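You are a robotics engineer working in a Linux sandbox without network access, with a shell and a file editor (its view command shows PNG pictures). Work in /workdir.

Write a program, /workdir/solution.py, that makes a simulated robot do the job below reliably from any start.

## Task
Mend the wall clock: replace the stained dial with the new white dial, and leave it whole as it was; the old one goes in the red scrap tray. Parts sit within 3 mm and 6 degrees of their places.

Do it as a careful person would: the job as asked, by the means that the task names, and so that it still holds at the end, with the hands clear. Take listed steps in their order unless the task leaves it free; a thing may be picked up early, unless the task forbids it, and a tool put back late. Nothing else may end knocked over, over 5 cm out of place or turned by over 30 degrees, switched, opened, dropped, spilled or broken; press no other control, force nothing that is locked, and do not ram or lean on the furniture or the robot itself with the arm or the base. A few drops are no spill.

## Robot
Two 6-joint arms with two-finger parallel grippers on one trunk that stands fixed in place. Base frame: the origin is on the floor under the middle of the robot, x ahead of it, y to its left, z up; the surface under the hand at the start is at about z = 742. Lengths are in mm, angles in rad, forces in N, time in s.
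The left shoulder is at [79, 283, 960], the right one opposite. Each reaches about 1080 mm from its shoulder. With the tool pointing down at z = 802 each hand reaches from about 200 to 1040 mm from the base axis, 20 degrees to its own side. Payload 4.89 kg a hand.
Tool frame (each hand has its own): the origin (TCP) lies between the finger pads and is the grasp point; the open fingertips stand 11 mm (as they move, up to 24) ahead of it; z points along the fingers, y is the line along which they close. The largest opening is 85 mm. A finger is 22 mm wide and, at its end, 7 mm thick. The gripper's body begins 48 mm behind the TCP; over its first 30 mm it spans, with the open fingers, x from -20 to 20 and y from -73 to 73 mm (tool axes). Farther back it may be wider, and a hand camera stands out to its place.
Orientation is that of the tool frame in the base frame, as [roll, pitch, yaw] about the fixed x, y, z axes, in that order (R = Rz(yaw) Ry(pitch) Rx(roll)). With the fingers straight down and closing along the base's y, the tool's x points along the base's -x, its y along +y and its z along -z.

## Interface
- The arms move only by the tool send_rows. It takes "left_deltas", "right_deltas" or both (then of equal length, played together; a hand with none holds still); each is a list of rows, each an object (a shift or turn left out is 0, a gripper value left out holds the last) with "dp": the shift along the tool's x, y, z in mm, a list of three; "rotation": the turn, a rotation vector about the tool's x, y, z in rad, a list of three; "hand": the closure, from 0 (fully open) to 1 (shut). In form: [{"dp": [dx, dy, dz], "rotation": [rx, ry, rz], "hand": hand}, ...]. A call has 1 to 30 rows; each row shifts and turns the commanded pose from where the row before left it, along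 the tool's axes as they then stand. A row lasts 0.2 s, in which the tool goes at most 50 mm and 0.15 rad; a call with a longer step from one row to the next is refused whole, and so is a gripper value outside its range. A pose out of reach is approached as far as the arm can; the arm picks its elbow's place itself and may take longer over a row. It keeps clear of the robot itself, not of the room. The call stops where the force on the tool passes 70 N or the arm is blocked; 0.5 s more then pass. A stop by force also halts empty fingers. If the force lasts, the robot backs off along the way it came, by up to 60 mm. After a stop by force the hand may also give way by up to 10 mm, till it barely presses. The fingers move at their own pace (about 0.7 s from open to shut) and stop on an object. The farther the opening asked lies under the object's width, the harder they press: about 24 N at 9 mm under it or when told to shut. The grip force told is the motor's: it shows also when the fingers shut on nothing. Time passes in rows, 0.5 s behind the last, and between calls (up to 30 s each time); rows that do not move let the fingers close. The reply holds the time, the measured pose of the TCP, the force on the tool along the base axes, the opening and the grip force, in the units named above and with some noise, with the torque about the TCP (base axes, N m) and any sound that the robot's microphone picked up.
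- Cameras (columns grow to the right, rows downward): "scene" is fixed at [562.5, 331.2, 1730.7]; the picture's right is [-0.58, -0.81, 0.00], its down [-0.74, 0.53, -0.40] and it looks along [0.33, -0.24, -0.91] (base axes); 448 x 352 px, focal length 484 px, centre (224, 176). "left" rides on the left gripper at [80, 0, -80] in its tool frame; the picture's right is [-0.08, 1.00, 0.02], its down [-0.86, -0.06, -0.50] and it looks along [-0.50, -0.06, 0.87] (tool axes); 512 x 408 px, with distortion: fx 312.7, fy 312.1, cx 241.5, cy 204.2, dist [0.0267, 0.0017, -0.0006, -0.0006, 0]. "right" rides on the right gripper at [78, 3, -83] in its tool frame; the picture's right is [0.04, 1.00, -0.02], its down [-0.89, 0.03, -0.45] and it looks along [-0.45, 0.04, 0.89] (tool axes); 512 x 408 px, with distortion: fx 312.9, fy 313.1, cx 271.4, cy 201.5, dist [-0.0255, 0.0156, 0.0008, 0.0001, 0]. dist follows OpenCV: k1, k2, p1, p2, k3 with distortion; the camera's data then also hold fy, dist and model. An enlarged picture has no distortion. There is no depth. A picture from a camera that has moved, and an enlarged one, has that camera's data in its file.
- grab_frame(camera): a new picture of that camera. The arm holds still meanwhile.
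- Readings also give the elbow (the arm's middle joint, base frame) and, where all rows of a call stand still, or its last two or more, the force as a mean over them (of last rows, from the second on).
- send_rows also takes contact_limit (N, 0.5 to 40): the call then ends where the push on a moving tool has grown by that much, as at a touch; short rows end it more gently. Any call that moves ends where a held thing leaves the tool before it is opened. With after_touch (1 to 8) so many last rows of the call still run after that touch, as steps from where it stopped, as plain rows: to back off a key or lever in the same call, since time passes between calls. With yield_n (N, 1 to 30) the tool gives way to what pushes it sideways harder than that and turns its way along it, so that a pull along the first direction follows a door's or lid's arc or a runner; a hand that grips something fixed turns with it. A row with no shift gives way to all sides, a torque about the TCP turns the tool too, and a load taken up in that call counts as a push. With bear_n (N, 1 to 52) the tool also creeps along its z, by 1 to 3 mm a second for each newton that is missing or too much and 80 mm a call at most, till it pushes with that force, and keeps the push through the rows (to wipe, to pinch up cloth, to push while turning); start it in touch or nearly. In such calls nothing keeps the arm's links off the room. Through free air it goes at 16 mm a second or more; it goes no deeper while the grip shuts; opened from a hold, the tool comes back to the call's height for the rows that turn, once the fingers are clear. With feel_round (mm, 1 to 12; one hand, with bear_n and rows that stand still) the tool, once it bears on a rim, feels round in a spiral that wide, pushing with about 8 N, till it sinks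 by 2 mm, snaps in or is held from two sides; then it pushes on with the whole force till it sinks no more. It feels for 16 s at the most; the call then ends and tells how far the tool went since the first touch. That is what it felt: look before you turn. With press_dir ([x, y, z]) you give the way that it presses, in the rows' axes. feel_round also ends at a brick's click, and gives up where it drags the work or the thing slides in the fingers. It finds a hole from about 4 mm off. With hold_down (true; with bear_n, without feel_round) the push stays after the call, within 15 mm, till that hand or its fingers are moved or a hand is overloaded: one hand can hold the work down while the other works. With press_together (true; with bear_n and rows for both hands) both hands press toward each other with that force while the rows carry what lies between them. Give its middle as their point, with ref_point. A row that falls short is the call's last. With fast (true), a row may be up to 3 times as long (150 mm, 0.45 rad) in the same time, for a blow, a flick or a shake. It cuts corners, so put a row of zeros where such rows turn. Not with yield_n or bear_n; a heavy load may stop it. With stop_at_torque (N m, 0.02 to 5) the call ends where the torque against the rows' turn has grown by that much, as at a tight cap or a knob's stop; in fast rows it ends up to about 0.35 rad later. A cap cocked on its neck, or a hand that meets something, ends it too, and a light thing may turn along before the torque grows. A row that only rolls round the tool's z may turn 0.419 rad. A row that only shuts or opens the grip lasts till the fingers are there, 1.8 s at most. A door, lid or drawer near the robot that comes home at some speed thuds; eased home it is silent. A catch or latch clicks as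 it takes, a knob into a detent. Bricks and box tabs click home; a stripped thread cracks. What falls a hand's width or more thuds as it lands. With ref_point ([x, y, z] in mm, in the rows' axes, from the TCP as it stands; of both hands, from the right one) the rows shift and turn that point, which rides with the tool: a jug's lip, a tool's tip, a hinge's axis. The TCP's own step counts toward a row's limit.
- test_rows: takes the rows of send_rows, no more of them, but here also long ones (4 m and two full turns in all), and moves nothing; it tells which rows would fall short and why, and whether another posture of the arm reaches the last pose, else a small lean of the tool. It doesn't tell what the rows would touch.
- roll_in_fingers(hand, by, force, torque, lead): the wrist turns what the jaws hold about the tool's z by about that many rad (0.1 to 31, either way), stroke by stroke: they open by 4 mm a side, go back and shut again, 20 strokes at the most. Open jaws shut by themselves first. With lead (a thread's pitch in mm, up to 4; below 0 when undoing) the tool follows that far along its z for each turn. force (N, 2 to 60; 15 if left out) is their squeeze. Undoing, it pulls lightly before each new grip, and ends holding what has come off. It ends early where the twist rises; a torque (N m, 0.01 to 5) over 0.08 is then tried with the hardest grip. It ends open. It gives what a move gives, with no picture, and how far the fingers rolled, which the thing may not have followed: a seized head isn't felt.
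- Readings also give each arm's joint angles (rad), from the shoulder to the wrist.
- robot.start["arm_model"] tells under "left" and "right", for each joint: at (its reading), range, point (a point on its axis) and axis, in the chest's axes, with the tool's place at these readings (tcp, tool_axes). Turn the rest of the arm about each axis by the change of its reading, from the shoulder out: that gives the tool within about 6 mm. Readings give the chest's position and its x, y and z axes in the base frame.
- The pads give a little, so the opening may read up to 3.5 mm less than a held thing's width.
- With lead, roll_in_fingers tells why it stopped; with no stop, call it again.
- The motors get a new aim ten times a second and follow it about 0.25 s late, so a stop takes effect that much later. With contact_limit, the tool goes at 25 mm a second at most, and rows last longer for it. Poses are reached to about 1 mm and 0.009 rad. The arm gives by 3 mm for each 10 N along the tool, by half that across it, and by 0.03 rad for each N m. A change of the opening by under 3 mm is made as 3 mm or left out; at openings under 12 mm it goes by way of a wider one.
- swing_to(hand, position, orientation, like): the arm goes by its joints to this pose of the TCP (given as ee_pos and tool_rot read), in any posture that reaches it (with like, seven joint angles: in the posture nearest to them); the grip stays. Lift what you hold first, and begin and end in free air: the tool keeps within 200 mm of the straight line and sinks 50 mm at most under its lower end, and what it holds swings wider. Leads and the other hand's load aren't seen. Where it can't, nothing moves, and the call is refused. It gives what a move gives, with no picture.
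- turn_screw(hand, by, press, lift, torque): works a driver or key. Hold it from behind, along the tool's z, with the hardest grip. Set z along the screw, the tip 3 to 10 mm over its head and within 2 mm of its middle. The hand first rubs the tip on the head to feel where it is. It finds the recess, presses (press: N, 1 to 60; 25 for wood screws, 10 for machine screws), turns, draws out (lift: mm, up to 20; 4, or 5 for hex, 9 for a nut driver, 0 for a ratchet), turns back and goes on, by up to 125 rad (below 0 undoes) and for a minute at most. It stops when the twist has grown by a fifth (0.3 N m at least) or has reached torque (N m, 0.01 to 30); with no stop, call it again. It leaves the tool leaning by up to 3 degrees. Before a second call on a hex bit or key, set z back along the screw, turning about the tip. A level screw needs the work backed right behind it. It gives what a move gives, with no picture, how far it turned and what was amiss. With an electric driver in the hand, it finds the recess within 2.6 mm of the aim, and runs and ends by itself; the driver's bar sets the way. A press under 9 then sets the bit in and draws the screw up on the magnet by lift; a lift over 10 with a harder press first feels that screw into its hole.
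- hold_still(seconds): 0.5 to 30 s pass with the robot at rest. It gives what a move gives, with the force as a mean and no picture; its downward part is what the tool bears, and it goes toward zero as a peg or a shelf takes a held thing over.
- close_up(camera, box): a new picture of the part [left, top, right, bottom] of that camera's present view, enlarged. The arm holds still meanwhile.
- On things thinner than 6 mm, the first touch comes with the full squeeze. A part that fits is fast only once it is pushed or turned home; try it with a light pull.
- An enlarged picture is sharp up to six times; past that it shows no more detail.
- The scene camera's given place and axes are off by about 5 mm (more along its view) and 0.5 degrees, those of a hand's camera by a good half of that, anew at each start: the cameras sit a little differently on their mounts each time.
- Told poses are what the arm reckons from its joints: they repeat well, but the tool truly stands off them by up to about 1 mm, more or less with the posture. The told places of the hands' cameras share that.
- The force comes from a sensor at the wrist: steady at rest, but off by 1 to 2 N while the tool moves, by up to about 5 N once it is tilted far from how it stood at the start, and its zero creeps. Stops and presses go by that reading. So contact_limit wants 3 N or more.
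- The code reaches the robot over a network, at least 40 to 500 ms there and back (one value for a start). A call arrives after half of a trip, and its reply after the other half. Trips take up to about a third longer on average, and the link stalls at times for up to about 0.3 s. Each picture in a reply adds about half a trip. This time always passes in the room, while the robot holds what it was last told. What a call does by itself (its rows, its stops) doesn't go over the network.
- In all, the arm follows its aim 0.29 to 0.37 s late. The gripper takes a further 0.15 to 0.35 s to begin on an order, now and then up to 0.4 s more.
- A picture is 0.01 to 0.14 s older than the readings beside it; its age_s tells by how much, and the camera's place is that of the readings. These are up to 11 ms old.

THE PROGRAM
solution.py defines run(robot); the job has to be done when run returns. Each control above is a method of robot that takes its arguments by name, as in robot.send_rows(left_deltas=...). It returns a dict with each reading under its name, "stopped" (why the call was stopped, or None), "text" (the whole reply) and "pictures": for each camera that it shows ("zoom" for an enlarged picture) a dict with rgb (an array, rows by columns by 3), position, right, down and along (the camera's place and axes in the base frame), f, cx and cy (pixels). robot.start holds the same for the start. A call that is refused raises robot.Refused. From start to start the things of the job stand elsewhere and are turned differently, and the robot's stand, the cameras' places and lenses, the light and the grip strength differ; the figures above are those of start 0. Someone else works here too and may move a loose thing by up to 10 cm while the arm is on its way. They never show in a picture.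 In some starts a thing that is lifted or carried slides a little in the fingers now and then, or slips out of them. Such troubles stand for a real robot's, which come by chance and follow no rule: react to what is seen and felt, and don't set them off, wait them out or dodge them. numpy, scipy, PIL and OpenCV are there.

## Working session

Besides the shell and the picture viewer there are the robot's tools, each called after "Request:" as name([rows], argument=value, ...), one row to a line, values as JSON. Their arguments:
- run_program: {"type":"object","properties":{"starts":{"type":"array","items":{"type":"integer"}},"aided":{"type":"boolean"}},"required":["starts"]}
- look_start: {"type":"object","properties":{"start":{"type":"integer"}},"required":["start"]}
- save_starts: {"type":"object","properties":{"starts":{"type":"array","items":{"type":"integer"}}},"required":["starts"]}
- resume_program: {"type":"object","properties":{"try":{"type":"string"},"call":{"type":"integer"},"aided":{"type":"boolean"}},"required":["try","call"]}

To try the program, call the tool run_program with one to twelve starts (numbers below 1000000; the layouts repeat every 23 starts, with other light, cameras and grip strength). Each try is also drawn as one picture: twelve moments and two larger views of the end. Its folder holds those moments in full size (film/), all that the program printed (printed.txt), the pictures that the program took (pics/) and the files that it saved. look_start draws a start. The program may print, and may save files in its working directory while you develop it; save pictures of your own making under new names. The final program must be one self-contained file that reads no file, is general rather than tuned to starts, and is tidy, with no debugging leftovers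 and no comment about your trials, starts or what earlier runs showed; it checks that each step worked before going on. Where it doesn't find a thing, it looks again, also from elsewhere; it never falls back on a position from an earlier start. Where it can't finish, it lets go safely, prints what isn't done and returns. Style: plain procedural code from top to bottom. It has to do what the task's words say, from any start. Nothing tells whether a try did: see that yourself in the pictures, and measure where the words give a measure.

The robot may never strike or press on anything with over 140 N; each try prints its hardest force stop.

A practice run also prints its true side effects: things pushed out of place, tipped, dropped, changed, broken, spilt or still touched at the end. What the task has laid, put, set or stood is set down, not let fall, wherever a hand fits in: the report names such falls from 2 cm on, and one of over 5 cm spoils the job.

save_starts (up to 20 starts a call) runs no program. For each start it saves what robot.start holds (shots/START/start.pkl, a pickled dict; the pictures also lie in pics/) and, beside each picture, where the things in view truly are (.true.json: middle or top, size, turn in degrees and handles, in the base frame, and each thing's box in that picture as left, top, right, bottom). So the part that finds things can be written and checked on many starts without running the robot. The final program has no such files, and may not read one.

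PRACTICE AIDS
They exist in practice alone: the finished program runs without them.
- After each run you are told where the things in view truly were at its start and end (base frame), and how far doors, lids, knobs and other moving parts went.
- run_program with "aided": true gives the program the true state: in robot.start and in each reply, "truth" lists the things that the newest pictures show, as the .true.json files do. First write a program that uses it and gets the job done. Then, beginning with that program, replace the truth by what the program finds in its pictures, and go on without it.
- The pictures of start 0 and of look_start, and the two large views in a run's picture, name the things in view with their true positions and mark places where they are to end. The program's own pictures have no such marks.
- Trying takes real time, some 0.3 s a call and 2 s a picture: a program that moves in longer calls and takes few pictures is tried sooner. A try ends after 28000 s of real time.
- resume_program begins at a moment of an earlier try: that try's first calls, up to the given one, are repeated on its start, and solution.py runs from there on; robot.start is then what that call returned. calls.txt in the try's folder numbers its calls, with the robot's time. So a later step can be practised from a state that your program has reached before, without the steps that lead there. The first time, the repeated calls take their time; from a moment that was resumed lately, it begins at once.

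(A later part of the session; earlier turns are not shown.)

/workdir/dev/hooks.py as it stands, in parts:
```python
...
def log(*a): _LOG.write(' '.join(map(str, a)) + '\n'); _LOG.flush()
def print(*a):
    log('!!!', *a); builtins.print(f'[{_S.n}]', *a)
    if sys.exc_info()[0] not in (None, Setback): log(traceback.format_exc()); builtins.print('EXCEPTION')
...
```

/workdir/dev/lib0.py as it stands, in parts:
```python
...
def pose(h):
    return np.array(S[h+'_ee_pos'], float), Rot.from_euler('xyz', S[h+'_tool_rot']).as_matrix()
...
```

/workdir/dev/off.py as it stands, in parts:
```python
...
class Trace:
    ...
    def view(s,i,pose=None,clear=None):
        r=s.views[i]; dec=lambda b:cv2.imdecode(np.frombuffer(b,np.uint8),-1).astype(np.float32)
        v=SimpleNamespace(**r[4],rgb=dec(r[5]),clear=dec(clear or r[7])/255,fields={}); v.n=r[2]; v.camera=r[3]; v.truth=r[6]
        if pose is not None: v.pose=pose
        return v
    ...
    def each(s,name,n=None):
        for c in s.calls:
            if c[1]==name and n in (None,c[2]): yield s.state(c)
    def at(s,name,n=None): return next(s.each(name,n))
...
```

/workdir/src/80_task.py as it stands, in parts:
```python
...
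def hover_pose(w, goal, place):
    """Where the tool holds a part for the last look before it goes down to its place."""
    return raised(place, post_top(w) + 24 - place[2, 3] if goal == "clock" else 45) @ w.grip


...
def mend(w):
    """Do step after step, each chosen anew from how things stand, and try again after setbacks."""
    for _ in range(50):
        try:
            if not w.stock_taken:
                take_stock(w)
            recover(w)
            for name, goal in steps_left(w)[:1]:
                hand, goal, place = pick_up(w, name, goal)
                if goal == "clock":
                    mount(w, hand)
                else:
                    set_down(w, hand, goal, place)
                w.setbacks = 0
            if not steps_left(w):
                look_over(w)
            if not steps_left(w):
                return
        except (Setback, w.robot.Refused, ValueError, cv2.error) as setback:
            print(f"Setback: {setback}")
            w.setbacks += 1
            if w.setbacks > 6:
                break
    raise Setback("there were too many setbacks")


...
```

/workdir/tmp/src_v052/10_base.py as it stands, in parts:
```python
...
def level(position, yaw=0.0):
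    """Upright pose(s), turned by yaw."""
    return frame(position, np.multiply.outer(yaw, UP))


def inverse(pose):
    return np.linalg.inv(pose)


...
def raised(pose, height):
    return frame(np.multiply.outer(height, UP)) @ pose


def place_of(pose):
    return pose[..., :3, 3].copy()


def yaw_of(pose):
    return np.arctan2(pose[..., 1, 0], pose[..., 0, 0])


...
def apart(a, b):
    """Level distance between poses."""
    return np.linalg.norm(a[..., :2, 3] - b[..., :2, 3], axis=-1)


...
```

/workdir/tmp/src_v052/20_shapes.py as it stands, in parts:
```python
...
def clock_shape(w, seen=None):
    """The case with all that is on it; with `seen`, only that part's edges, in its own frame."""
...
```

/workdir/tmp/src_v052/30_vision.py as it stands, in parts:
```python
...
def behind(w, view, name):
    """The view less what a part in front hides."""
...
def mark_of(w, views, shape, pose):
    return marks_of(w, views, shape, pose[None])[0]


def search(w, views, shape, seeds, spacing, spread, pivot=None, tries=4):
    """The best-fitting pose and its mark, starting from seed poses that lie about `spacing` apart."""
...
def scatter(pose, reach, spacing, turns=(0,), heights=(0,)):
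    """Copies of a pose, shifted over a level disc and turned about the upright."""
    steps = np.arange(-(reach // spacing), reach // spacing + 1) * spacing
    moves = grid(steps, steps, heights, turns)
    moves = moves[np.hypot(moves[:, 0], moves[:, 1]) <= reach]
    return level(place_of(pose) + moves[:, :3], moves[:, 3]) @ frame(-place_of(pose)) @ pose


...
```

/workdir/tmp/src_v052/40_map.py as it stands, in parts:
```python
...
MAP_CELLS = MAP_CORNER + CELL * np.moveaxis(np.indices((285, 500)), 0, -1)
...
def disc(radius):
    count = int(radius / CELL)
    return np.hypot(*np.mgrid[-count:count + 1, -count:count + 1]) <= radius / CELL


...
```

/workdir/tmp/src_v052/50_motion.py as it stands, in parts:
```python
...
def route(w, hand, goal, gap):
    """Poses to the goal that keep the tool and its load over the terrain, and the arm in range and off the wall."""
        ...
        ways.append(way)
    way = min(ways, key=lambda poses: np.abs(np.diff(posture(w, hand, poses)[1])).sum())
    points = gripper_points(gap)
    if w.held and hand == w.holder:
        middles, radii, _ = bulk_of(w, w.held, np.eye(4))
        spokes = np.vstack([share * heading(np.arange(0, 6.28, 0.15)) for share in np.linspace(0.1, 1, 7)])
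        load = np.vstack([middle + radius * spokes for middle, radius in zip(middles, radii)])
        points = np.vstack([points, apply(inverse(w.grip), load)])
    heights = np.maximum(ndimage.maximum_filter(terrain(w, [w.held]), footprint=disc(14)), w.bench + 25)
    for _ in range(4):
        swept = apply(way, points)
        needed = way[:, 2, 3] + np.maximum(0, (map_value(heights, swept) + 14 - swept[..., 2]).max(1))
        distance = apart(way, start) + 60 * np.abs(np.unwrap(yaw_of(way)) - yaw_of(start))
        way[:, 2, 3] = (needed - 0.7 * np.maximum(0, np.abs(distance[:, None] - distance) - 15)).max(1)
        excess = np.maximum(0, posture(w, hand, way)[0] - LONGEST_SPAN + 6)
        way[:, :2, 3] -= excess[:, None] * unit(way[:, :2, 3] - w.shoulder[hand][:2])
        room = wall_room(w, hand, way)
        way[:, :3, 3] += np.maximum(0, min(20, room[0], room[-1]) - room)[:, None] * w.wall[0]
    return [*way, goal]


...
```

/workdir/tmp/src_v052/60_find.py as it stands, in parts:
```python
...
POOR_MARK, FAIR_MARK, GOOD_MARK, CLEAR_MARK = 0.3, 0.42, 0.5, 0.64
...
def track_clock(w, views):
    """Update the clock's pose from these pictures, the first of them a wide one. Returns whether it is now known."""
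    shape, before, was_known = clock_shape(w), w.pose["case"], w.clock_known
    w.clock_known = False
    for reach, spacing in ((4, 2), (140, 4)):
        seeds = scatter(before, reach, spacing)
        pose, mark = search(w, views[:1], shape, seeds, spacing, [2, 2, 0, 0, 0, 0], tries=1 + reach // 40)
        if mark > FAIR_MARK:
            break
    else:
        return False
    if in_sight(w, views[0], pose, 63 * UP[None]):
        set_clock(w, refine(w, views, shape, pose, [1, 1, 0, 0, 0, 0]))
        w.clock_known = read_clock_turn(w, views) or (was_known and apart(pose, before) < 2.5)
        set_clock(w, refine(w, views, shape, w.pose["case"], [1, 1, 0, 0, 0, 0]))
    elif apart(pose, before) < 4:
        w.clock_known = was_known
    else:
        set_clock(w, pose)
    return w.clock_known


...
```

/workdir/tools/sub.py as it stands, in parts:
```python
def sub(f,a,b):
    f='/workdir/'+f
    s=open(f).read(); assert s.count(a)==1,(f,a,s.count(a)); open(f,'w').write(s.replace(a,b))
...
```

```bash
cd /workdir && ./build.sh final && cat dev/off.py | head -40; cat > dev/q7.py <<'E'
import sys; sys.path.insert(0,'/workdir/dev'); sys.path.insert(0,'/workdir')
from off import *
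import solution as S
T=Trace('067_start175')
w,hand,goal,place=T.at('line_up',0)
above=S.hover_pose(w,goal,place)
way=np.array(S.route(w,hand,above,26))
c=S.place_of(w.pose['case'])
for p in way[::4]:
    b=p@S.inverse(w.grip); print(np.round(S.place_of(b),1), 'dist',round(np.linalg.norm((S.place_of(b)-c)[:2])))
E
python3 dev/q7.py; 
python3 - <<'E'
import re,glob
from collections import defaultdict
n=defaultdict(int); big=[]
for f in sorted(glob.glob('/workdir/runs/*/log.txt')):
    first=False
    for l in open(f):
        if l.startswith('====='): first=True
        m=re.search(r'measure_grip \S+ \w+ (bezel|white dial|stained dial|cap|hour hand|minute hand).*truetilt (\d+)',l)
        if m and first:
            first=False; n[m[1]]+=1
            if int(m[2])>4: big.append((m[1],int(m[2]),f.split('/')[-2]))
print(dict(n)); print(sorted(big))
E
grep -n "bad_spots" src/*.py; sed -n 1,110p src/70_plan.py
```

```text
import sys,glob,pickle,json,time; sys.path[:0]=['/workdir/tools']
from tile import tile
for f in sorted(glob.glob('/workdir/src/*.py')): exec(compile(open(f).read(),f,'exec'))
np.set_printoptions(precision=2,suppress=True,linewidth=200)
def shot(s):
    st=pickle.load(open(f'/workdir/shots/{s}/start.pkl','rb')); T={}
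    for f in glob.glob(f'/workdir/shots/{s}/pics/*.true.json'):
        for t in json.load(open(f))['things']: T[t['name']]=t
    w=SimpleNamespace(now=st,tweak={c:np.eye(4) for c in('scene','left','right')},mount={},scale=1.0,pose={},stack=[],last_view={},bench=742.,held={})
    return w,{c:make_view(w,c,st['pictures'][c]) for c in('scene','left','right')},T
def draw(w,view,items,k=2):
    im=cv2.resize((view.rgb*(0.6+0.4*view.clear[...,None])+(1-view.clear[...,None])*[0,0,50]).astype(np.uint8),None,fx=k,fy=k)
    for shape,pose in items:
        M=to_camera(w,view,pose); e=outline(shape,place_of(inverse(M)))
        for u in np.clip(pixels(view,apply(M,e[:,:3])),-999,9999): cv2.circle(im,tuple(np.round((u*k+(k-1)/2)*16).astype(int).tolist()),26,(0,255,255),-1,cv2.LINE_AA,4)
    return im
class Trace:
    def __init__(s, d):
        d='/workdir/runs/'+d; f=open(d+'/trace.pkl','rb'); s.views={}; s.calls=[]
        while True:
            try: r=pickle.load(f)
            except Exception: break
            if r[0]=='view': s.views[r[1]]=r
            else: s.calls.append(r)
    def view(s,i,pose=None,clear=None):
        r=s.views[i]; dec=lambda b:cv2.imdecode(np.frombuffer(b,np.uint8),-1).astype(np.float32)
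        v=SimpleNamespace(**r[4],rgb=dec(r[5]),clear=dec(clear or r[7])/255,fields={}); v.n=r[2]; v.camera=r[3]; v.truth=r[6]
        if pose is not None: v.pose=pose
        return v
    def heavy(s,x):
        if isinstance(x,tuple) and len(x) and isinstance(x[0],str) and x[0]=='view': return s.view(*x[1:])
        if isinstance(x,tuple) and len(x) and isinstance(x[0],str) and x[0]=='packed': return cv2.imdecode(np.frombuffer(x[1],np.uint8),-1).astype(float)
        if isinstance(x,list): return [s.heavy(v) for v in x]
        if isinstance(x,dict): return {k:s.heavy(v) for k,v in x.items()}
        return x.copy() if isinstance(x,np.ndarray) else x
    def state(s,c):
        w=SimpleNamespace(**s.heavy(c[3])); w.n=c[2]; w.trace=s
        return (w,*s.heavy(c[4]))
    def each(s,name,n=None):
        for c in s.calls:
{'bezel': 114, 'cap': 109, 'minute hand': 129, 'hour hand': 126, 'stained dial': 81, 'white dial': 67}
[('cap', 35, '022_start55'), ('cap', 36, '022_start50'), ('hour hand', 29, '022_start56'), ('hour hand', 30, '022_start57'), ('hour hand', 102, '022_start51'), ('minute hand', 26, '022_start55'), ('minute hand', 39, '022_start53'), ('minute hand', 47, '027_start12'), ('minute hand', 90, '027_start12'), ('minute hand', 91, '022_start53'), ('minute hand', 91, '027_start12'), ('minute hand', 93, '022_start53'), ('minute hand', 105, '051_start152'), ('minute hand', 111, '021_start52'), ('stained dial', 5, '016_start8'), ('stained dial', 5, '016_start8'), ('stained dial', 5, '016_start8'), ('stained dial', 5, '016_start8'), ('stained dial', 5, '016_start8'), ('stained dial', 5, '016_start8'), ('stained dial', 5, '016_start8'), ('stained dial', 5, '016_start8'), ('stained dial', 5, '016_start8'), ('stained dial', 6, '016_start8'), ('stained dial', 6, '016_start8'),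 ('stained dial', 6, '016_start8'), ('stained dial', 6, '016_start8'), ('stained dial', 6, '016_start8')]
src/40_map.py:142:    for spot in w.bad_spots:
src/80_task.py:229:        w.bad_spots.append(place)
src/80_task.py:443:                        stock_taken=False, bad_spots=[], stuck=[], setbacks=0, dice=np.random.default_rng(0),
# ---------------------------------------------------------------- choosing grips and places

WALL_FLARE = 0.195  # how far a dial's wall leans outward
HOVER = 4.0  # the height from which fingers feel their way down
STRADDLE = 62.0  # the opening of the fingers that stand either side of the post
# How wide each part is where it is gripped.
WIDTH = {"bezel": 25.0, "cap": 16.0, "hour hand": 18.0, "minute hand": 18.0, "stained dial": 3.0, "white dial": 3.0}


def opening(w, name):
    """How wide the fingers open to take a part or to let it go."""
    return 13.0 if name in DIALS else WIDTH[name] * w.scale + 14


def pinches(places, yaws, rolls, leans, depth):
    """Tool poses whose pads, however they lean, are centred on `places` and reach `depth` below them."""
    side, slant = np.where(leans < 0, -1.0, 1.0), np.maximum(np.abs(leans), 1e-6)
    ahead = 21 * np.cos(slant) - np.maximum(0, depth - 21 * np.sin(slant)) * np.tan(slant)
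    ahead = np.minimum(ahead, depth / np.tan(slant))
    low_corner = np.c_[-side * (ahead - depth * np.tan(slant)) / 2, 0 * side, np.full(len(side), -depth)]
    return (level(places, yaws) @ frame(turn=np.outer(rolls, [1, 0, 0])) @ frame(low_corner) @ FINGERS_DOWN
            @ frame(turn=np.outer(leans, [0, 1, 0])) @ frame(np.outer(side, [10.5, 0, 0])))


def grips_for(w, name):
    """The ways to hold a part, as tool poses in its frame, with a cost for each."""
    s = w.scale
    if name in SMALL:
        # A pointer is held so that the camera sees its blade, and fingers that stand over the blade stop short of it.
        yaws = np.r_[np.arange(-3, 4) * 0.35, np.pi] if name in POINTERS else np.arange(-5, 7) * np.pi / 6
        yaws, leans = grid(yaws, (0, -0.15, 0.15, -0.3, 0.3)).T
        top, askew = (10 if name in POINTERS else 11) * s, np.abs(np.sin(yaws))
        over_blade = (name in POINTERS) & (askew > 0.5)
        grips = pinches(top * UP, yaws, 0 * leans, leans, top - 1.6 - 1.7 * over_blade)
        costs = 6 * np.abs(leans) + (5.5 if name in POINTERS else 0.4) * askew + over_blade + 0.6 * (np.cos(yaws) > 0)
    else:
        leans = [0] if name == "bezel" else (-0.3, -0.15, 0, 0.2, 0.4, 0.6, 0.8)
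        where, side, leans = grid(np.radians(np.arange(30, 331, 10)), (-1, 1), leans).T
        radius, top, depth, flare = (73.2, 30, 11, 0) if name == "bezel" else (63.4, 16, 13 * s - 1.5, WALL_FLARE)
        grips = pinches((radius * heading(where) + top * UP) * s, where + side * np.pi / 2, side * flare, leans, depth)
        costs = 4 * leans ** 2 + 2 * np.maximum(0, -leans)
    return grips @ frame((0, 0, -tip_length(WIDTH[name] * s))), costs


def tumbled_grips(w, name):
    """The ways to hold a small part that lies any way up: across its hub or by the hub's two ends."""
    pose, tip = w.pose[name], tip_length(WIDTH[name])
    askew = np.r_[np.arange(16) * np.pi / 8, np.arctan2(pose[2, 1], pose[2, 0]) + np.array([0, np.pi])]
    middles = np.vstack([level(5 * UP * w.scale, askew),
                         frame(BULK[name][0][3] / 2 * UP * w.scale, [(np.pi / 2, 0, 0), (-np.pi / 2, 0, 0)])])
    swing, along, deep = grid(np.arange(0, 6.28, np.pi / 20), (-7, -3, 0, 3, 7), (0, 3.4)).T
    holds = frame(turn=np.outer(swing, [0, 1, 0])) @ frame(np.c_[along, 0 * deep, deep - tip])
    grips = np.vstack(middles[:, None] @ holds)
    costs = np.tile(np.abs(along) / 5 + (deep == 0), len(middles)) + 2 * (np.pi - tilt_of(pose @ grips))
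    blade = apply(inverse(grips), blade_of(SHAPES[name])[:, :3] * w.scale)
    on_blade = ((np.abs(blade[..., 0]) < 12) & (np.abs(blade[..., 1]) > 8) & (blade[..., 2] < tip + 0.7)).any(1)
    good = ~on_blade & (tilt_of(pose @ grips) > np.pi - 1.15) & (np.abs((pose @ grips)[:, 2, 1]) < 0.5)
    return grips[good], costs[good]


def crowding(w, name, tools):
    """A cost for each tool pose by how much of the gripper, closing on a part, would be in or near other things."""
    shut, wide = WIDTH[name] * w.scale / 2, opening(w, name) / 2
    across = np.linspace(shut + 3, wide + 7, 5)
    swept = grid(np.linspace(-11, 11, 5), np.r_[across, -across], tip_length(2 * shut) - np.array([0, 8]))
    points = apply(tools, np.vstack([gripper_points(2 * wide), swept]))
    inside = (points[..., 2] < terrain(w, [name, "clutter"], points[..., :2], 0)).sum(1)
    near = (points[..., 2] < terrain(w, [name], points[..., :2], 2.5)).sum(1)
    return np.where(inside < 16, inside + near / 5, np.inf)


def standing(w, name, grips):
    """By grip: the pose over the ground, as upright as the tool can lean, in which a part is let go; and its cost."""
    leaning = FINGERS_DOWN @ frame(turn=np.outer(np.arange(-0.6, 0.95, 0.1), [0, 1, 0]))
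    poses = np.vstack([np.tile(np.eye(4), (1, len(grips), 1, 1)), leaning[:, None] @ inverse(grips)])
    poses[..., :3, 3] = 0
    tools = poses @ grips
    lowest = np.minimum(apply(poses, hull_of(w, name))[..., 2].min(-1),
                        apply(tools, gripper_points(WIDTH[name]))[..., 2].min(-1) - 0.5)
    costs = np.where(tools[..., 2, 2] < -0.55, 6 * tilt_of(poses) - lowest / 2, np.inf)
    return raised(poses, -lowest)[costs.argmin(0), np.arange(len(grips))], costs.min(0)


def touches(w, hand, point, leans, gap=0.0, short=(0,)):
    """Tool poses that put the fingertips on a point, or so far short of it, from all sides; with a cost for each."""
    yaws, leans, short = grid(np.radians(np.arange(0, 360, 15)), leans, short).T
    tools = pinches(point, yaws, 0 * leans, leans, 0.01) @ frame((0, 0, -tip_length(gap)))
    tools = frame(-short[:, None] * unit(tools[:, :3, 2] * [1, 1, 0])) @ tools
    return tools, 2 * leans ** 2 + (short / 17) ** 3 + strain(w, hand, raised(tools, 3), gap, terrain(w))


def way_in(tools):
    """The poses by which the second hand comes in from its side to just over a pose."""
    over = raised(tools, HOVER)
    aside = frame(-50 * unit(over[..., :3, 2] * [1, 1, 0])) @ over @ frame((0, 0, -80))
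    return [aside, over @ frame((0, 0, -45)), over]


def helping_touches(w, helper, point, gap=0.0, short=(0,)):
    """Touches for the second hand, which leans away to its own side: poses, costs and the fingers' opening."""
    tools, costs = touches(w, helper, point, np.r_[-9:-5, 6:12] / 10, gap, short)
    costs += 4 + 4 * SIDE[helper] * unit(tools[:, :3, 2] * [1, 1, 0]) @ heading(w.ahead + np.pi / 2)
    tips = grid((-11, 0, 11), np.outer((-1, 1), (gap / 2, gap / 2 + 7)).ravel(), tip_length(gap) - np.arange(0, 31, 6))
    points = apply(tools, np.vstack([tips, gripper_points(gap)]))
    over = points[..., 2] - terrain(w, (), points[..., :2], 3) - 0.25 * np.clip(points[..., 2] - point[2], 0, 28)
    good = (over.min(1) > -1) & (wall_room(w, helper, way_in(tools)[0]) > 0)
    return tools, np.where(good, costs, np.inf), gap


def side_by_side(tools, gap, others, costs, other_gap):Traceback (most recent call last):
  File "/workdir/dev/q7.py", line 5, in <module>
    w,hand,goal,place=T.at('line_up',0)
                      ~~~~^^^^^^^^^^^^^
  File "/workdir/dev/off.py", line 42, in at
    def at(s,name,n=None): return next(s.each(name,n))
                                  ~~~~^^^^^^^^^^^^^^^^
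StopIteration
```

```bash
cd /workdir && cat > dev/q7.py <<'E'
exec(open('/workdir/dev/off.py').read())
T=Trace('067_start175')
w,hand,goal,place=T.at('line_up')
above=hover_pose(w,goal,place)
way=np.array(route(w,hand,above,26))
c=place_of(w.pose['case'])
print([(round(np.linalg.norm((place_of(p@inverse(w.grip))-c)[:2])),round((p@inverse(w.grip))[2,3])) for p in way[::4]])
vs=[T.view(i) for i in T.views if T.views[i][2] in (41,46,97,100,107)]
W=np.hstack([v.rgb for v in vs[:2]]); W2=np.hstack([v.rgb for v in vs[3:5]])
cv2.imwrite('/workdir/tmp/q7.png',np.vstack([W,W2])[...,::-1].astype(np.uint8))
E
python3 dev/q7.py; sed -n 70,153p src/40_map.py; sed -n 128,194p src/70_plan.py
```

```text
[(0, 828), (15, 828), (31, 828), (46, 828), (61, 828), (76, 828), (91, 828), (106, 828), (121, 828), (136, 828), (152, 828), (167, 828), (182, 817), (197, 807), (212, 805), (223, 788)]
        inward = heading(lines[:, 1])
        w.front = strongest_border(tones, clock - lines[:, :1] * inward, inward, np.arange(-480, 420, 12))
        ahead = w.front[0]
    left = np.cross(UP, ahead)
    distances = max(300, (w.shoulder["left"] - clock) @ left + 110) + np.arange(0, 450, 3)[:, None]
    w.wall = strongest_border(tones, clock + distances * left, np.tile(-left, (len(distances), 1)),
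                              np.arange(10 - inside_border(w.front, clock), 330, 6))
    bench = on_bench(w)
    votes = np.zeros(bench.shape)
    for view in views:
        tone, seen = off_colour(w, view, ahead, bench)
        other = ndimage.binary_closing((np.abs(tone).max(2) > 1) & seen & bench, disc(6))
        votes += seen * np.where(ndimage.binary_fill_holes(other), 1.0, -0.9)
    other = (votes > 0) & ~ndimage.binary_dilation(known_ground(w), disc(14))
    small, large = (ndimage.binary_opening(other, disc(radius)) for radius in (16, 56))
    w.clutter = np.maximum(50.0 * small, 280.0 * large)


def bulk_of(w, name, poses):
    """A part's rings at these poses: the middles of their bases, their outer radii and their heights."""
    x, _, radii, heights = np.array(BULK[name], float).T * w.scale
    return apply(poses, np.outer(x, [1, 0, 0])), radii, heights


def terrain(w, without=(), spots=MAP_CELLS, margin=2.0):
    """The height of whatever stands on each spot or within a margin of it, but for the named things."""
    heights = w.bench + map_value(w.clutter, spots) * ("clutter" not in without)
    for name, pose in w.pose.items():
        if name in without:
            continue
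        if name == "tray":
            outside = (np.abs((spots - pose[:2, 3]) @ pose[:2, :2]) - w.tray_size / 2).max(-1)
            on_rim = outside > -TRAY_WALL - 2 - margin
            heights = np.maximum(heights, (outside < 1 + margin) * (w.bench + np.where(on_rim, TRAY_RIM, TRAY_FLOOR)))
            continue
        for (_, inner, _, _), middle, outer, height in zip(BULK[name], *bulk_of(w, name, pose)):
            distance = np.linalg.norm(spots - middle[:2], axis=-1)
            top = middle[2] + max(0, height * pose[2, 2]) + outer * np.sin(tilt_of(pose))
            heights = np.maximum(heights, (distance > inner * w.scale - margin) * (distance < outer + margin) * top)
    return heights


def known_ground(w):
    """The cells that the clock, its parts and the tray cover."""
    return ndimage.binary_fill_holes(terrain(w, ["clutter"]) > w.bench)


def whereabouts(w, name):
    """Where a part is: on its seat on the "clock", flat on the "bench" or in the "tray", or else "astray"."""
    pose = w.pose[name]
    if name in w.stack:
        return "clock"
    in_tray = (np.abs(place_of(inverse(w.pose["tray"]) @ pose)[:2]) < w.tray_size / 2).all()
    flat = tilt_of(pose) < (0.12 if name in SMALL else 0.04) and abs(pose[2, 3] - w.bench - in_tray * TRAY_FLOOR) < 3
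    if not flat or (name in SMALL and terrain(w, [name, "clutter"], pose[:2, 3], 0) > w.bench):
        return "astray"
    return "tray" if in_tray else "bench"


def parking_places(w, name, turns, count=60):
    """Free places on the bench to set a part down, with a cost for each."""
    room = CELL * ndimage.distance_transform_edt(~ndimage.binary_fill_holes(terrain(w, [name]) > w.bench))
    spots = grid(MAP_CELLS[::3, 0, 0], MAP_CELLS[0, ::3, 1], [w.bench], yaw_of(w.pose[name]) + np.array(turns))
    poses = level(spots[:, :3], spots[:, 3])
    middles, radii, _ = bulk_of(w, name, poses)
    gap = (map_value(room, middles) - radii).min(1)
    front, wall = inside_border(w.front, spots), inside_border(w.wall, spots)
    reach = np.min([np.linalg.norm(spots[:, :2] - w.shoulder[hand][:2], axis=1)
                    for hand in (HANDS if name in DIALS else [w.main])], axis=0)
    costs = (apart(poses, w.pose["case"]) / 200 + np.maximum(0, (55 if name in SMALL else 30) - gap) / 15
             + np.maximum(0, 95 - front) / 20 + np.maximum(0, reach - 860) / 30 + np.maximum(0, 240 - wall) / 60)
    costs[(gap < 6) | (front < 45) | (wall < radii[0] + 40)] = np.inf
    for spot in w.bad_spots:
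        costs[apart(poses, spot) < 40] = np.inf
    chosen = []
    while len(chosen) < count and np.isfinite(costs.min()):
        best = costs.argmin()
        chosen.append((poses[best], costs[best]))
        costs[(apart(poses, poses[best]) < 30) & (spots[:, 3] == spots[best, 3])] = np.inf
    if not chosen:
        raise Setback(f"there is no room on the bench for the {name}")
    return tuple(map(np.array, zip(*chosen)))



def tray_places(w, grips):
    """Poses of the old dial in the tray that leave room for its tab and the outer finger: by turn and by grip."""
    turns = level((0, 0, 0), np.radians(np.arange(0, 360, 10)))[:, None]
    dial = np.vstack([65 * heading(np.radians(np.arange(0, 360, 10))), grid([75], (-6, 6), [0])]) * w.scale
    finger = apply(grips, grid((-11, 11), (-20, 20), (0, 20)))
    points = apply(turns, np.concatenate([np.tile(dial, (len(grips), 1, 1)), finger], 1))[..., :2]
    room = (w.tray_size - 2 * TRAY_WALL - np.ptp(points, axis=2)).min(-1) / 2
    middles = np.concatenate([-(points.min(2) + points.max(2)) / 2, np.full(room.shape + (1,), TRAY_FLOOR)], -1)
    return w.pose["tray"] @ frame(middles) @ turns, np.maximum(0, min(12, room.max()) - room) / 3


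def places_for(w, name, goal, grips):
    """The part's possible poses at a goal ("clock", "tray" or "bench"), by place and by grip, and their costs."""
    if goal == "tray":
        return tray_places(w, grips)
    if goal == "clock":
        return np.tile(seat_of(w, name), (1, len(grips), 1, 1)), np.zeros((1, len(grips)))
    tumbled = tilt_of(w.pose[name]) > 0.7
    spots, spot_costs = parking_places(w, name, np.arange(8) * np.pi / 4 if tumbled else (0, -0.8, 0.8), 160)
    spot_costs += 0 if tumbled else np.abs(wrap(yaw_of(spots) - yaw_of(w.pose[name])))
    poses, costs = standing(w, name, grips)
    return spots[:, None] @ poses, spot_costs[:, None] + costs


def reach_costs(w, hand, name, tools, ignoring=None):
    """The cost of handling a part at these tool poses and just above them."""
    there = strain(w, hand, tools, opening(w, name), terrain(w, [name, ignoring]))
    return (there + strain(w, hand, raised(tools, 60))) / 2


def plan_move(w, name, goal):
    """Choose the hand, the grip and the place for taking a part to its goal.

    Where no grip serves both ends, the plan leads to a place on the bench from which one does."""
    tumbled = name in SMALL and whereabouts(w, name) == "astray"
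    grips, grip_costs = tumbled_grips(w, name) if tumbled else grips_for(w, name)
    here = grip_costs + crowding(w, name, w.pose[name] @ grips) + w.setbacks * w.dice.random(len(grips))
    best = np.argsort(here + standing(w, name, grips)[1])[:440]
    grips, grip_costs, tools = grips[best], grip_costs[best], w.pose[name] @ grips[best]
    hands = HANDS if name in DIALS else [w.main]
    places, place_costs = places_for(w, name, goal, grips)
    taking = {hand: here[best] + (hand != w.main) + (strain(w, hand, tools) + strain(w, hand, raised(tools, 60))) / 2
              for hand in HANDS}
    if sits_fast(w, name):
        taking[w.main] += side_by_side(tools, WIDTH[name], *steadying_poses(w, OTHER[w.main], name))[1].min(1)
    leaving = {hand: place_costs + reach_costs(w, hand, name, places @ grips, goal) for hand in hands}
    plans = []
    for hand in hands:
        costs = taking[hand] + leaving[hand]
        place, grip = np.unravel_index(costs.argmin(), costs.shape)
        plans.append((costs.min(), hand, grips[grip], goal, places[place, grip]))
    if min(plan[0] for plan in plans) > (5 if name in DIALS else 1e6):
        stops, stop_costs = parking_places(w, name, np.radians(np.arange(0, 360, 30)), 600)
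        there = {hand: reach_costs(w, hand, name, stops[:, None] @ grips) for hand in HANDS}
        onward = np.min([(there[hand] + grip_costs + (hand != w.main) + leaving[hand].min(0)).min(1)
                         for hand in hands], axis=0)
        for hand in HANDS:
            costs = 2 + taking[hand] + there[hand] + (stop_costs + np.minimum(onward, 30))[:, None]
            place, grip = np.unravel_index(costs.argmin(), costs.shape)
            plans.append((costs.min(), hand, grips[grip], "bench", stops[place]))
    cost, *plan = min(plans, key=lambda each: each[0])
    if not np.isfinite(cost):
        raise Setback(f"no grip takes the {name} to the {goal}")
    return plan
```

View /workdir/tmp/q7.png

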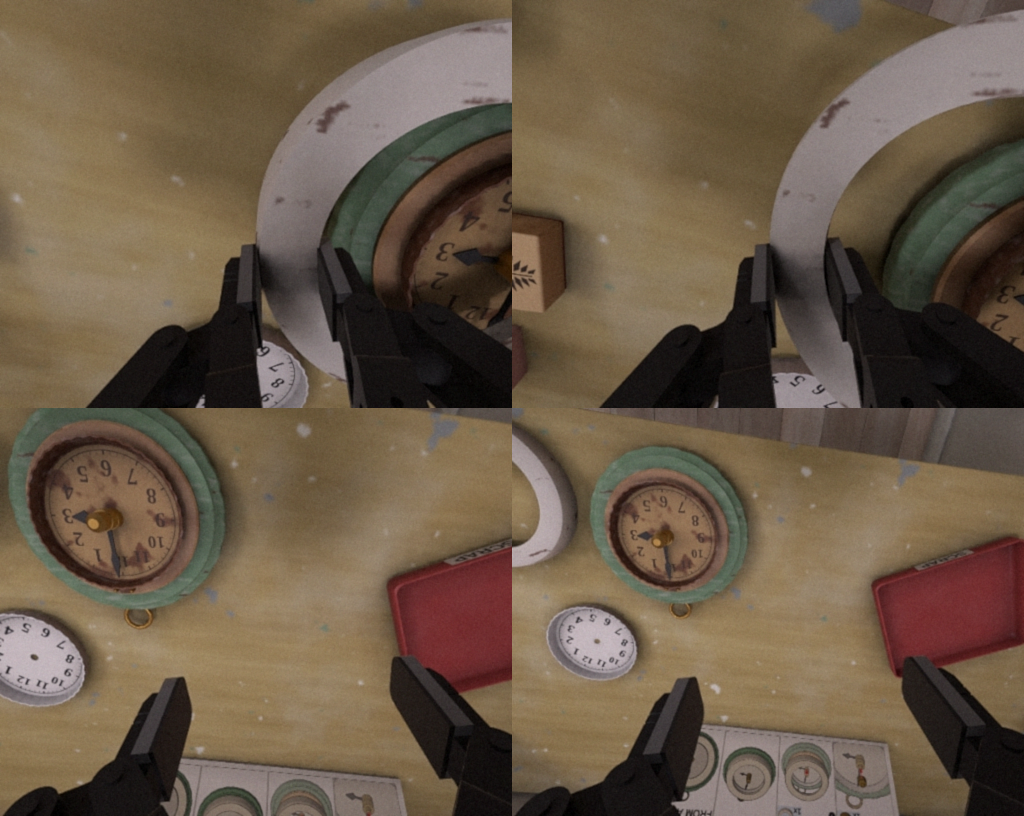

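```bash
cd /workdir && cat > solution.py <<'E'
import numpy as np
from scipy.spatial.transform import Rotation as Ro
np.set_printoptions(precision=2,suppress=True)
def run(robot):
    r=robot.start; h='right'
    R=Ro.from_euler('xyz',r[h+'_tool_rot']).as_matrix()
    d=np.array([-104,-197,0])/222.8*22
    for n in (3,2,2):
        r=robot.send_rows(right_deltas=[{'dp':(R.T@d).tolist()}]*n)
        T={t['name']:t for t in robot.grab_frame(camera='scene')['truth']}
        print(r[h+'_ee_pos'],'F',r[h+'_force'],[(k[:7],T[k]['centre'],T[k]['foot_top_z'],T[k]['tilt']) for k in ('clock case','cream bezel') if k in T])
E
```

```text
(no output)
```

Request:
resume_program(try="067_start175", call=39, aided=true)

```text
start 175: the program ran to its end; ended at 102 s after 6 calls; force stops 0; side effects: none; picture: runs/069_start175/film.png
truly, at the start (base frame, mm): clock case middle [803.0, -11.0, 774.0], turned -91.0 degrees; white dial middle [873.0, -311.0, 750.0], turned -129.0 degrees; hour hand middle [788.0, -25.0, 782.0], turned 179.0 degrees; minute hand middle [811.0, -11.0, 792.0], turned -91.0 degrees; brass hand cap middle [788.0, -11.0, 805.0], turned -91.0 degrees; cream bezel middle [788.0, -11.0, 784.0], turned -91.0 degrees; stained dial middle [793.0, -11.0, 782.0], turned -91.0 degrees; scrap top [872.0, 243.0, 746.0], turned -76.0 degrees; green paint sample middle [559.0, -504.0, 762.0], turned -60.0 degrees; fern stamp middle [715.0, -495.0, 754.0], turned -8.0 degrees
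truly, at the end (base frame, mm): clock case middle [803.0, -11.0, 774.0], turned -91.0 degrees; white dial middle [873.0, -311.0, 750.0], turned -129.0 degrees; hour hand middle [788.0, -25.0, 782.0], turned 179.0 degrees; minute hand middle [811.0, -11.0, 792.0], turned -91.0 degrees; brass hand cap middle [788.0, -11.0, 805.0], turned -91.0 degrees; cream bezel middle [773.0, -51.0, 788.0], turned -94.0 degrees; stained dial middle [793.0, -11.0, 782.0], turned -91.0 degrees; scrap top [872.0, 243.0, 746.0], turned -76.0 degrees; fern stamp middle [715.0, -495.0, 754.0], turned -8.0 degrees; pink knob pack middle [805.0, -541.0, 788.0], turned -5.0 degrees
[769.5, -141.4, 870.5] F [1.0, 0.5, 0.7] [('clock c', [803.0, -11.0, 774.0], [742.0, 805.0], 0), ('cream b', [773.0, -51.0, 788.0], [735.0, 842.0], 21)]
[748.6, -180.5, 870.1] F [0.4, -0.8, 0.2] [('clock c', [803.0, -11.0, 774.0], [742.0, 805.0], 0), ('cream b', [773.0, -51.0, 788.0], [735.0, 842.0], 21)]
[728.1, -219.1, 870.0] F [1.3, 0.0, 0.3] [('clock c', [803.0, -11.0, 774.0], [742.0, 805.0], 0), ('cream b', [773.0, -51.0, 788.0], [735.0, 842.0], 21)]
```

```bash
cd /workdir && ./build.sh final; grep -n "^def " src/30_vision.py; sed -n '/^def marks_of/,/^def read_noon/p' src/30_vision.py | head -120; sed -n '/^def behind/,/^$/p;/^def clock_shape/,/^$/p;/^def scatter/,/^$/p' src/*.py; ls runs/*/trace.pkl | wc -l; sed -n 40,60p dev/off.py
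```

```text
3:def tool_pose(w, hand):
7:def pixels(view, points):
19:def sample(image, at):
27:def make_view(w, camera, picture):
49:def listen(w, reply):
55:def look(w, camera):
60:def look_closely(w, camera, points):
71:def to_camera(w, view, pose):
76:def with_mask(view, clear):
80:def behind(w, view, name):
91:def in_sight(w, view, pose, edges):
96:def flatten(view, points):
104:def edge_field(view, blur):
116:def agreement(view, shape, poses, blur):
136:def nearest_edges(view, shape, pose, reach):
159:def fit(sights, poses_at, spread, reach=1.5):
187:def refine(w, views, shape, pose, spread, pivot=None):
198:def marks_of(w, views, shape, poses, blur=0.3):
207:def mark_of(w, views, shape, pose):
211:def search(w, views, shape, seeds, spacing, spread, pivot=None, tries=4):
233:def scatter(pose, reach, spacing, turns=(0,), heights=(0,)):
241:def read_noon(w, view, pose):
260:def read_blade(w, views, shape, pose):
266:def finger_sight(view):
271:def align_to_fingers(w, hand, views):
def marks_of(w, views, shape, poses, blur=0.3):
    """How well the pictures, blurred by so many mm, show the shape at each pose."""
    marks = 0
    for view in views:
        seen = to_camera(w, view, poses)
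        marks += agreement(view, shape, seen, blur * view.fx / np.median(np.linalg.norm(place_of(seen), axis=1)))
    return marks / len(views)


def mark_of(w, views, shape, pose):
    return marks_of(w, views, shape, pose[None])[0]


def search(w, views, shape, seeds, spacing, spread, pivot=None, tries=4):
    """The best-fitting pose and its mark, starting from seed poses that lie about `spacing` apart."""
    marks = marks_of(w, views, shape, seeds, 0.6 * spacing)
    jitter = np.random.default_rng(0).normal(size=(4, 300, 6)) * spread
    jitter[:, 0] = 0
    results = []
    for _ in range(tries):
        pose = seeds[marks.argmax()]
        axes = slice(0 if spread[5] else 2, 3)
        alike = np.linalg.norm(seeds[:, :3, axes] - pose[:3, axes], axis=(1, 2)) < 0.4
        marks[alike & (np.linalg.norm(place_of(seeds) - place_of(pose), axis=1) < 3 * spacing)] = -1
        for shrink, moves in zip((0.7, 0.5, 0.3, 0.15), jitter):
            about = pose if pivot is None else pivot
            near = about @ frame(shrink * moves[:, :3], shrink * moves[:, 3:]) @ inverse(about) @ pose
            pose = near[marks_of(w, views, shape, near, 0.7 * shrink * spacing).argmax()]
        pose = refine(w, views, shape, pose, spread, pivot)
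        results.append((pose, mark_of(w, views, shape, pose)))
        if marks.max() < 0:
            break
    return max(results, key=lambda result: result[1])


def scatter(pose, reach, spacing, turns=(0,), heights=(0,)):
    """Copies of a pose, shifted over a level disc and turned about the upright."""
    steps = np.arange(-(reach // spacing), reach // spacing + 1) * spacing
    moves = grid(steps, steps, heights, turns)
    moves = moves[np.hypot(moves[:, 0], moves[:, 1]) <= reach]
    return level(place_of(pose) + moves[:, :3], moves[:, 3]) @ frame(-place_of(pose)) @ pose


def read_noon(w, view, pose):
def clock_shape(w, seen=None):
    """The case with all that is on it; with `seen`, only that part's edges, in its own frame."""
    edges, tubes, walls = [], [], []
    for name in ["case"] + w.stack:
        shape, pose = SHAPES[name], inverse(w.pose[seen or "case"]) @ w.pose[name]
        pose[:3, 3] /= w.scale
        tubes.append(shape.tubes + [0, 0, pose[2, 3], pose[2, 3]])
        if seen in (None, name):
            points, tangents = apply(pose, shape.edges[:, :3]), shape.edges[:, 3:6] @ pose[:3, :3].T
            edges.append(np.c_[points, tangents, shape.edges[:, 6]])
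            walls.append(shape.walls + [0, pose[2, 3], pose[2, 3]])
    return make_shape(edges, np.vstack(tubes), np.vstack(walls))

def behind(w, view, name):
    """The view less what a part in front hides."""
    rows, columns = view.clear.shape
    at = grid(np.arange(2, rows, 4), np.arange(2, columns, 4))
    far = 600 * np.c_[(at[:, 1] - view.cx) / view.fx, (at[:, 0] - view.cy) / view.fy, np.ones(len(at))]
    back = inverse(to_camera(w, view, w.pose[name]))
    hidden = shaded(SHAPES[name].tubes + [-2, 2, -1, 1], apply(back, far), place_of(back))
    hidden = cv2.resize(hidden.reshape(-1, len(range(2, columns, 4))).astype(np.float32), (columns, rows))
    return with_mask(view, view.clear * (hidden < 0.1))

def scatter(pose, reach, spacing, turns=(0,), heights=(0,)):
    """Copies of a pose, shifted over a level disc and turned about the upright."""
    steps = np.arange(-(reach // spacing), reach // spacing + 1) * spacing
    moves = grid(steps, steps, heights, turns)
    moves = moves[np.hypot(moves[:, 0], moves[:, 1]) <= reach]
    return level(place_of(pose) + moves[:, :3], moves[:, 3]) @ frame(-place_of(pose)) @ pose

94
        for c in s.calls:
            if c[1]==name and n in (None,c[2]): yield s.state(c)
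    def at(s,name,n=None): return next(s.each(name,n))
def _next(w,zoom):
    for i,r in w.trace.views.items():
        if r[2]>w.n and (r[4]['dist'] is None and r[4]['fx']>500 or r[4]['dist'] is None and r[3]!='scene')==zoom:
            w.n=r[2]; return w.trace.view(i)
def look(w,camera):
    w.last_view[camera]=_next(w,False); return w.last_view[camera]
def look_closely(w,camera,points): return _next(w,True)
def true_pose(v,n):
    t=v.truth[n]; a=np.radians(t['yaw']+90)
    return level(np.array([*t['centre'][:2],t['foot_top_z'][0]])-(n!='tray')*heading(a)*(t['size'][1]-t['size'][0])/2,a)
def world(s):
    w0,V,T=shot(s); t=time.time()
    w=new_world(SimpleNamespace(start=w0.now)); w.mount=w0.mount; seat_all(w,np.eye(4))
    for h in HANDS: align_to_fingers(w,h,[V[h]])
    ok=spot_clock(w,V['scene']); e=place_of(w.pose['case'])[:2]-T['cream bezel']['centre'][:2]; es=w.scale-T['cream bezel']['size'][0]/174
    w.scale=T['clock case']['size'][1]/229.3; w.bench=T['clock case']['foot_top_z'][0]
    w.pose['case']=level((*T['cream bezel']['centre'][:2],w.bench),np.radians(T['clock case']['yaw']+90)); w.pose.update({n:seat_of(w,n) for n in w.stack})
    w.ahead=bearing(place_of(w.pose['case']))
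```

```bash
cd /workdir && sed -n 116,134p src/30_vision.py; cat > dev/q8.py <<'E'
exec(open('/workdir/dev/off.py').read())
import os
runs=['067_start175']+[os.path.basename(os.path.dirname(p)) for p in sorted(glob.glob('/workdir/runs/*/trace.pkl'))[-34:] if '175' not in p]
res=[]
t0=time.time()
for r in runs:
    T=Trace(r)
    for kind in ('measure_grip','find_lying'):
        for st in T.each(kind):
            w=st[0]
            if kind=='measure_grip':
                v=st[1]; name=w.held
                i=v.id if v.dist is not None else v.id-1
                v=T.view(i) if i!=v.id else v
                if v.dist is None: continue
                w.pose[name]=v.tool@inverse(w.grip); v=behind(w,v,name)
            else:
                v,name=st[2],st[3]
                if name in SMALL: continue
            if apart(w.pose[name],w.pose['case'])<120: continue
            spot=level((*w.pose[name][:2,3],w.bench),yaw_of(w.pose['case']))
            seeds=scatter(spot,170,4); seeds=seeds[apart(seeds,w.pose['case'])>30]
            sh=clock_shape(w)
            pose,mark=search(w,[v],sh,seeds,4,[2,2,0,0,0,0],tries=2)
            res.append((kind,round(float(mark),2),r,w.n,name,len(w.stack),int(apart(pose,w.pose['case'])),int(apart(pose,spot)),round(float(mark_of(w,[v],sh,w.pose['case'])),2)))
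    if time.time()-t0>480: break
for x in res:
    if x[2]=='067_start175': print(x)
for kind in ('measure_grip','find_lying'):
    s=sorted([x for x in res if x[0]==kind and x[2]!='067_start175'],reverse=True); print(kind,len(s),'median',s[len(s)//2][1])
    for x in s[:8]: print('  ',x[1:])
E
python3 dev/q8.py
```

```text
def agreement(view, shape, poses, blur):
    """How well (up to 1) the picture's edges run along the shape's, for poses in the camera's frame."""
    marks = np.zeros(len(poses))
    field = edge_field(view, blur) * view.clear[..., None]
    eyes = -np.einsum("kij,ki->kj", poses[:, :3, :3], poses[:, :3, 3]) / (poses[:, :3, 0] ** 2).sum(1)[:, None]
    _, group = np.unique(np.round(unit(eyes) * 5) @ [1, 16, 256], return_inverse=True)
    for members in np.split(np.argsort(group, kind="stable"), np.cumsum(np.bincount(group))[:-1]):
        edges = outline(shape, eyes[members[0]]).astype(np.float32)
        edges = edges[::1 + (len(edges) // 100 if len(poses) > 50 else 0)]
        for chunk in np.array_split(members, 1 + len(members) // 2000):
            pose = poses[chunk].astype(np.float32)
            points, tangents = apply(pose, edges[:, :3]), edges[:, 3:6] @ np.swapaxes(pose[:, :3, :3], 1, 2)
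            at = pixels(view, points)
            dx, dy = (tangents[..., k] * points[..., 2] - points[..., k] * tangents[..., 2] for k in (0, 1))
            found = sample(field, at)
            along = (found[..., 0] * (dy * dy - dx * dx) - found[..., 1] * 2 * dx * dy) / (dx * dx + dy * dy + 1e-9)
            marks[chunk] = along.sum(1) / np.maximum(sample(view.clear, at).sum(1), shape.share * max(len(edges), 20))
    return marks

('measure_grip', 0.28, '067_start175', 41, 'bezel', 4, 153, 68, 0.0)
('measure_grip', 0.2, '067_start175', 46, 'bezel', 4, 199, 67, 0.0)
('measure_grip', 0.14, '067_start175', 48, 'bezel', 4, 265, 24, 0.0)
('measure_grip', 0.1, '067_start175', 53, 'bezel', 4, 444, 161, 0.0)
('measure_grip', 0.17, '067_start175', 55, 'bezel', 4, 443, 163, 0.0)
('measure_grip', 0.52, '067_start175', 79, 'bezel', 4, 156, 169, 0.0)
('measure_grip', 0.17, '067_start175', 84, 'bezel', 4, 252, 147, 0.0)
('measure_grip', 0.18, '067_start175', 89, 'bezel', 4, 273, 145, 0.0)
('find_lying', 0.39, '067_start175', 72, 'bezel', 4, 155, 122, 0.04)
('find_lying', 0.17, '067_start175', 95, 'bezel', 4, 462, 142, 0.0)
measure_grip 255 median 0.21
   (0.4, '033_start21', 141, 'white dial', 0, 168, 105, 0.74)
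   (0.39, '023_start69', 261, 'hour hand', 1, 33, 137, 0.13)
   (0.38, '023_start69', 282, 'hour hand', 1, 29, 142, 0.13)
   (0.37, '041_start56', 71, 'cap', 3, 49, 118, 0.35)
   (0.37, '023_start74', 90, 'minute hand', 2, 39, 130, 0.43)
   (0.36, '033_start42', 136, 'stained dial', 0, 273, 78, 0.0)
   (0.36, '033_start12', 148, 'white dial', 0, 200, 160, 0.74)
   (0.35, '051_start152', 228, 'minute hand', 2, 234, 143, 0.06)
find_lying 162 median 0.21
   (0.48, '067_start166', 137, 'white dial', 0, 388, 176, 0.0)
   (0.39, '023_start70', 148, 'white dial', 0, 239, 172, 0.0)
   (0.38, '022_start54', 152, 'white dial', 0, 229, 157, 0.0)
   (0.35, '041_start51', 137, 'white dial', 0, 374, 170, 0.0)
   (0.34, '022_start55', 444, 'bezel', 4, 39, 173, 0.33)
   (0.33, '023_start69', 46, 'bezel', 4, 100, 133, 0.07)
   (0.33, '022_start57', 397, 'bezel', 4, 43, 165, 0.25)
   (0.32, '041_start39', 259, 'stained dial', 5, 320, 163, 0.0)
```

```bash
cd /workdir && python3 - <<'E'
import sys; sys.path.insert(0,'tools')
from sub import sub
sub('src/60_find.py','''    for reach, spacing in ((4, 2), (140, 4)):
        seeds = scatter(before, reach, spacing)
        pose, mark = search(w, views[:1], shape, seeds, spacing, [2, 2, 0, 0, 0, 0], tries=1 + reach // 40)
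        if mark > FAIR_MARK:
''','''    for reach, spacing, needed in ((4, 2, FAIR_MARK), (140, 4, FAIR_MARK), (300, 4, CLEAR_MARK)):
        seeds = scatter(before, reach, spacing)
        pose, mark = search(w, views[:1], shape, seeds, spacing, [2, 2, 0, 0, 0, 0], tries=1 + reach // 40)
        if mark > needed:
''')
sub('src/40_map.py','''        costs[apart(poses, spot) < 40] = np.inf
''','''        costs += np.where(apart(poses, spot) < 40, np.inf, np.maximum(0, 200 - apart(poses, spot)) / 70)
''')
sub('src/50_motion.py','''footprint=disc(14)), w.bench + 25)
''','''footprint=disc(14)), w.bench + 25)
    # Whatever was met where a part was to be set down may be as tall as the clock.
    for spot in w.bad_spots:
        near = np.linalg.norm(MAP_CELLS - place_of(spot)[:2], axis=2) < 110
        heights[near] = np.maximum(heights[near], w.bench + 72 * w.scale)
''')
sub('src/80_task.py','''        w.bad_spots.append(place)
''','''        w.bad_spots.append(place)
        w.clock_known = False
''')
sub('src/80_task.py','if w.setbacks > 6:','if w.setbacks > 8:')
E
cat > dev/drag.py <<'E'

_route = route
_drag = SimpleNamespace(done=False)
def route(w, hand, goal, gap):
    way = _route(w, hand, goal, gap)
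    if w.held == 'bezel' and hand == w.holder and not _drag.done:
        _drag.done = True
        z = w.aim[hand][2, 3] - 9
        way = [raised(p, min(0, z - p[2, 3])) for p in way]
        builtins.print('FORCED DRAG')
    return way
E
cat > dev/q9.py <<'E'
exec(open('/workdir/dev/off.py').read())
T=Trace('067_start175')
for w,views in T.each('track_clock'):
    if w.n>90:
        t=time.time(); r=track_clock(w,views); print(w.n,r,place_of(w.pose['case']),round(np.degrees(yaw_of(w.pose['case'])),1),round(mark_of(w,views,clock_shape(w),w.pose['case']),2),round(time.time()-t,1))
E
python3 dev/q9.py; grep -n "clock_known" src/*.py; ./build.sh dev/drag.py
```

```text
97 False [788.46 -10.46 742.68] -0.9 -0.01 0.9
100 False [788.46 -10.46 742.68] -0.9 0.02 0.8
102 False [788.46 -10.46 742.68] -0.9 0.02 0.7
104 False [788.46 -10.46 742.68] -0.9 0.02 0.8
107 False [788.46 -10.46 742.68] -0.9 0.02 0.7
110 False [788.46 -10.46 742.68] -0.9 0.01 0.8
113 False [788.46 -10.46 742.68] -0.9 -0.01 0.8
115 False [788.46 -10.46 742.68] -0.9 0.01 0.8
117 False [788.46 -10.46 742.68] -0.9 -0.01 0.8
120 False [788.46 -10.46 742.68] -0.9 0.05 0.8
src/60_find.py:113:    shape, before, was_known = clock_shape(w), w.pose["case"], w.clock_known
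src/60_find.py:114:    w.clock_known = False
src/60_find.py:124:        w.clock_known = read_clock_turn(w, views) or (was_known and apart(pose, before) < 2.5)
src/60_find.py:127:        w.clock_known = was_known
src/60_find.py:130:    return w.clock_known
src/80_task.py:230:        w.clock_known = False
src/80_task.py:372:    if not w.clock_known and not strays(w):
src/80_task.py:446:                        bench=BENCH_ABOUT, scale=1.0, pose={}, clock_known=True, fitted=[],
```

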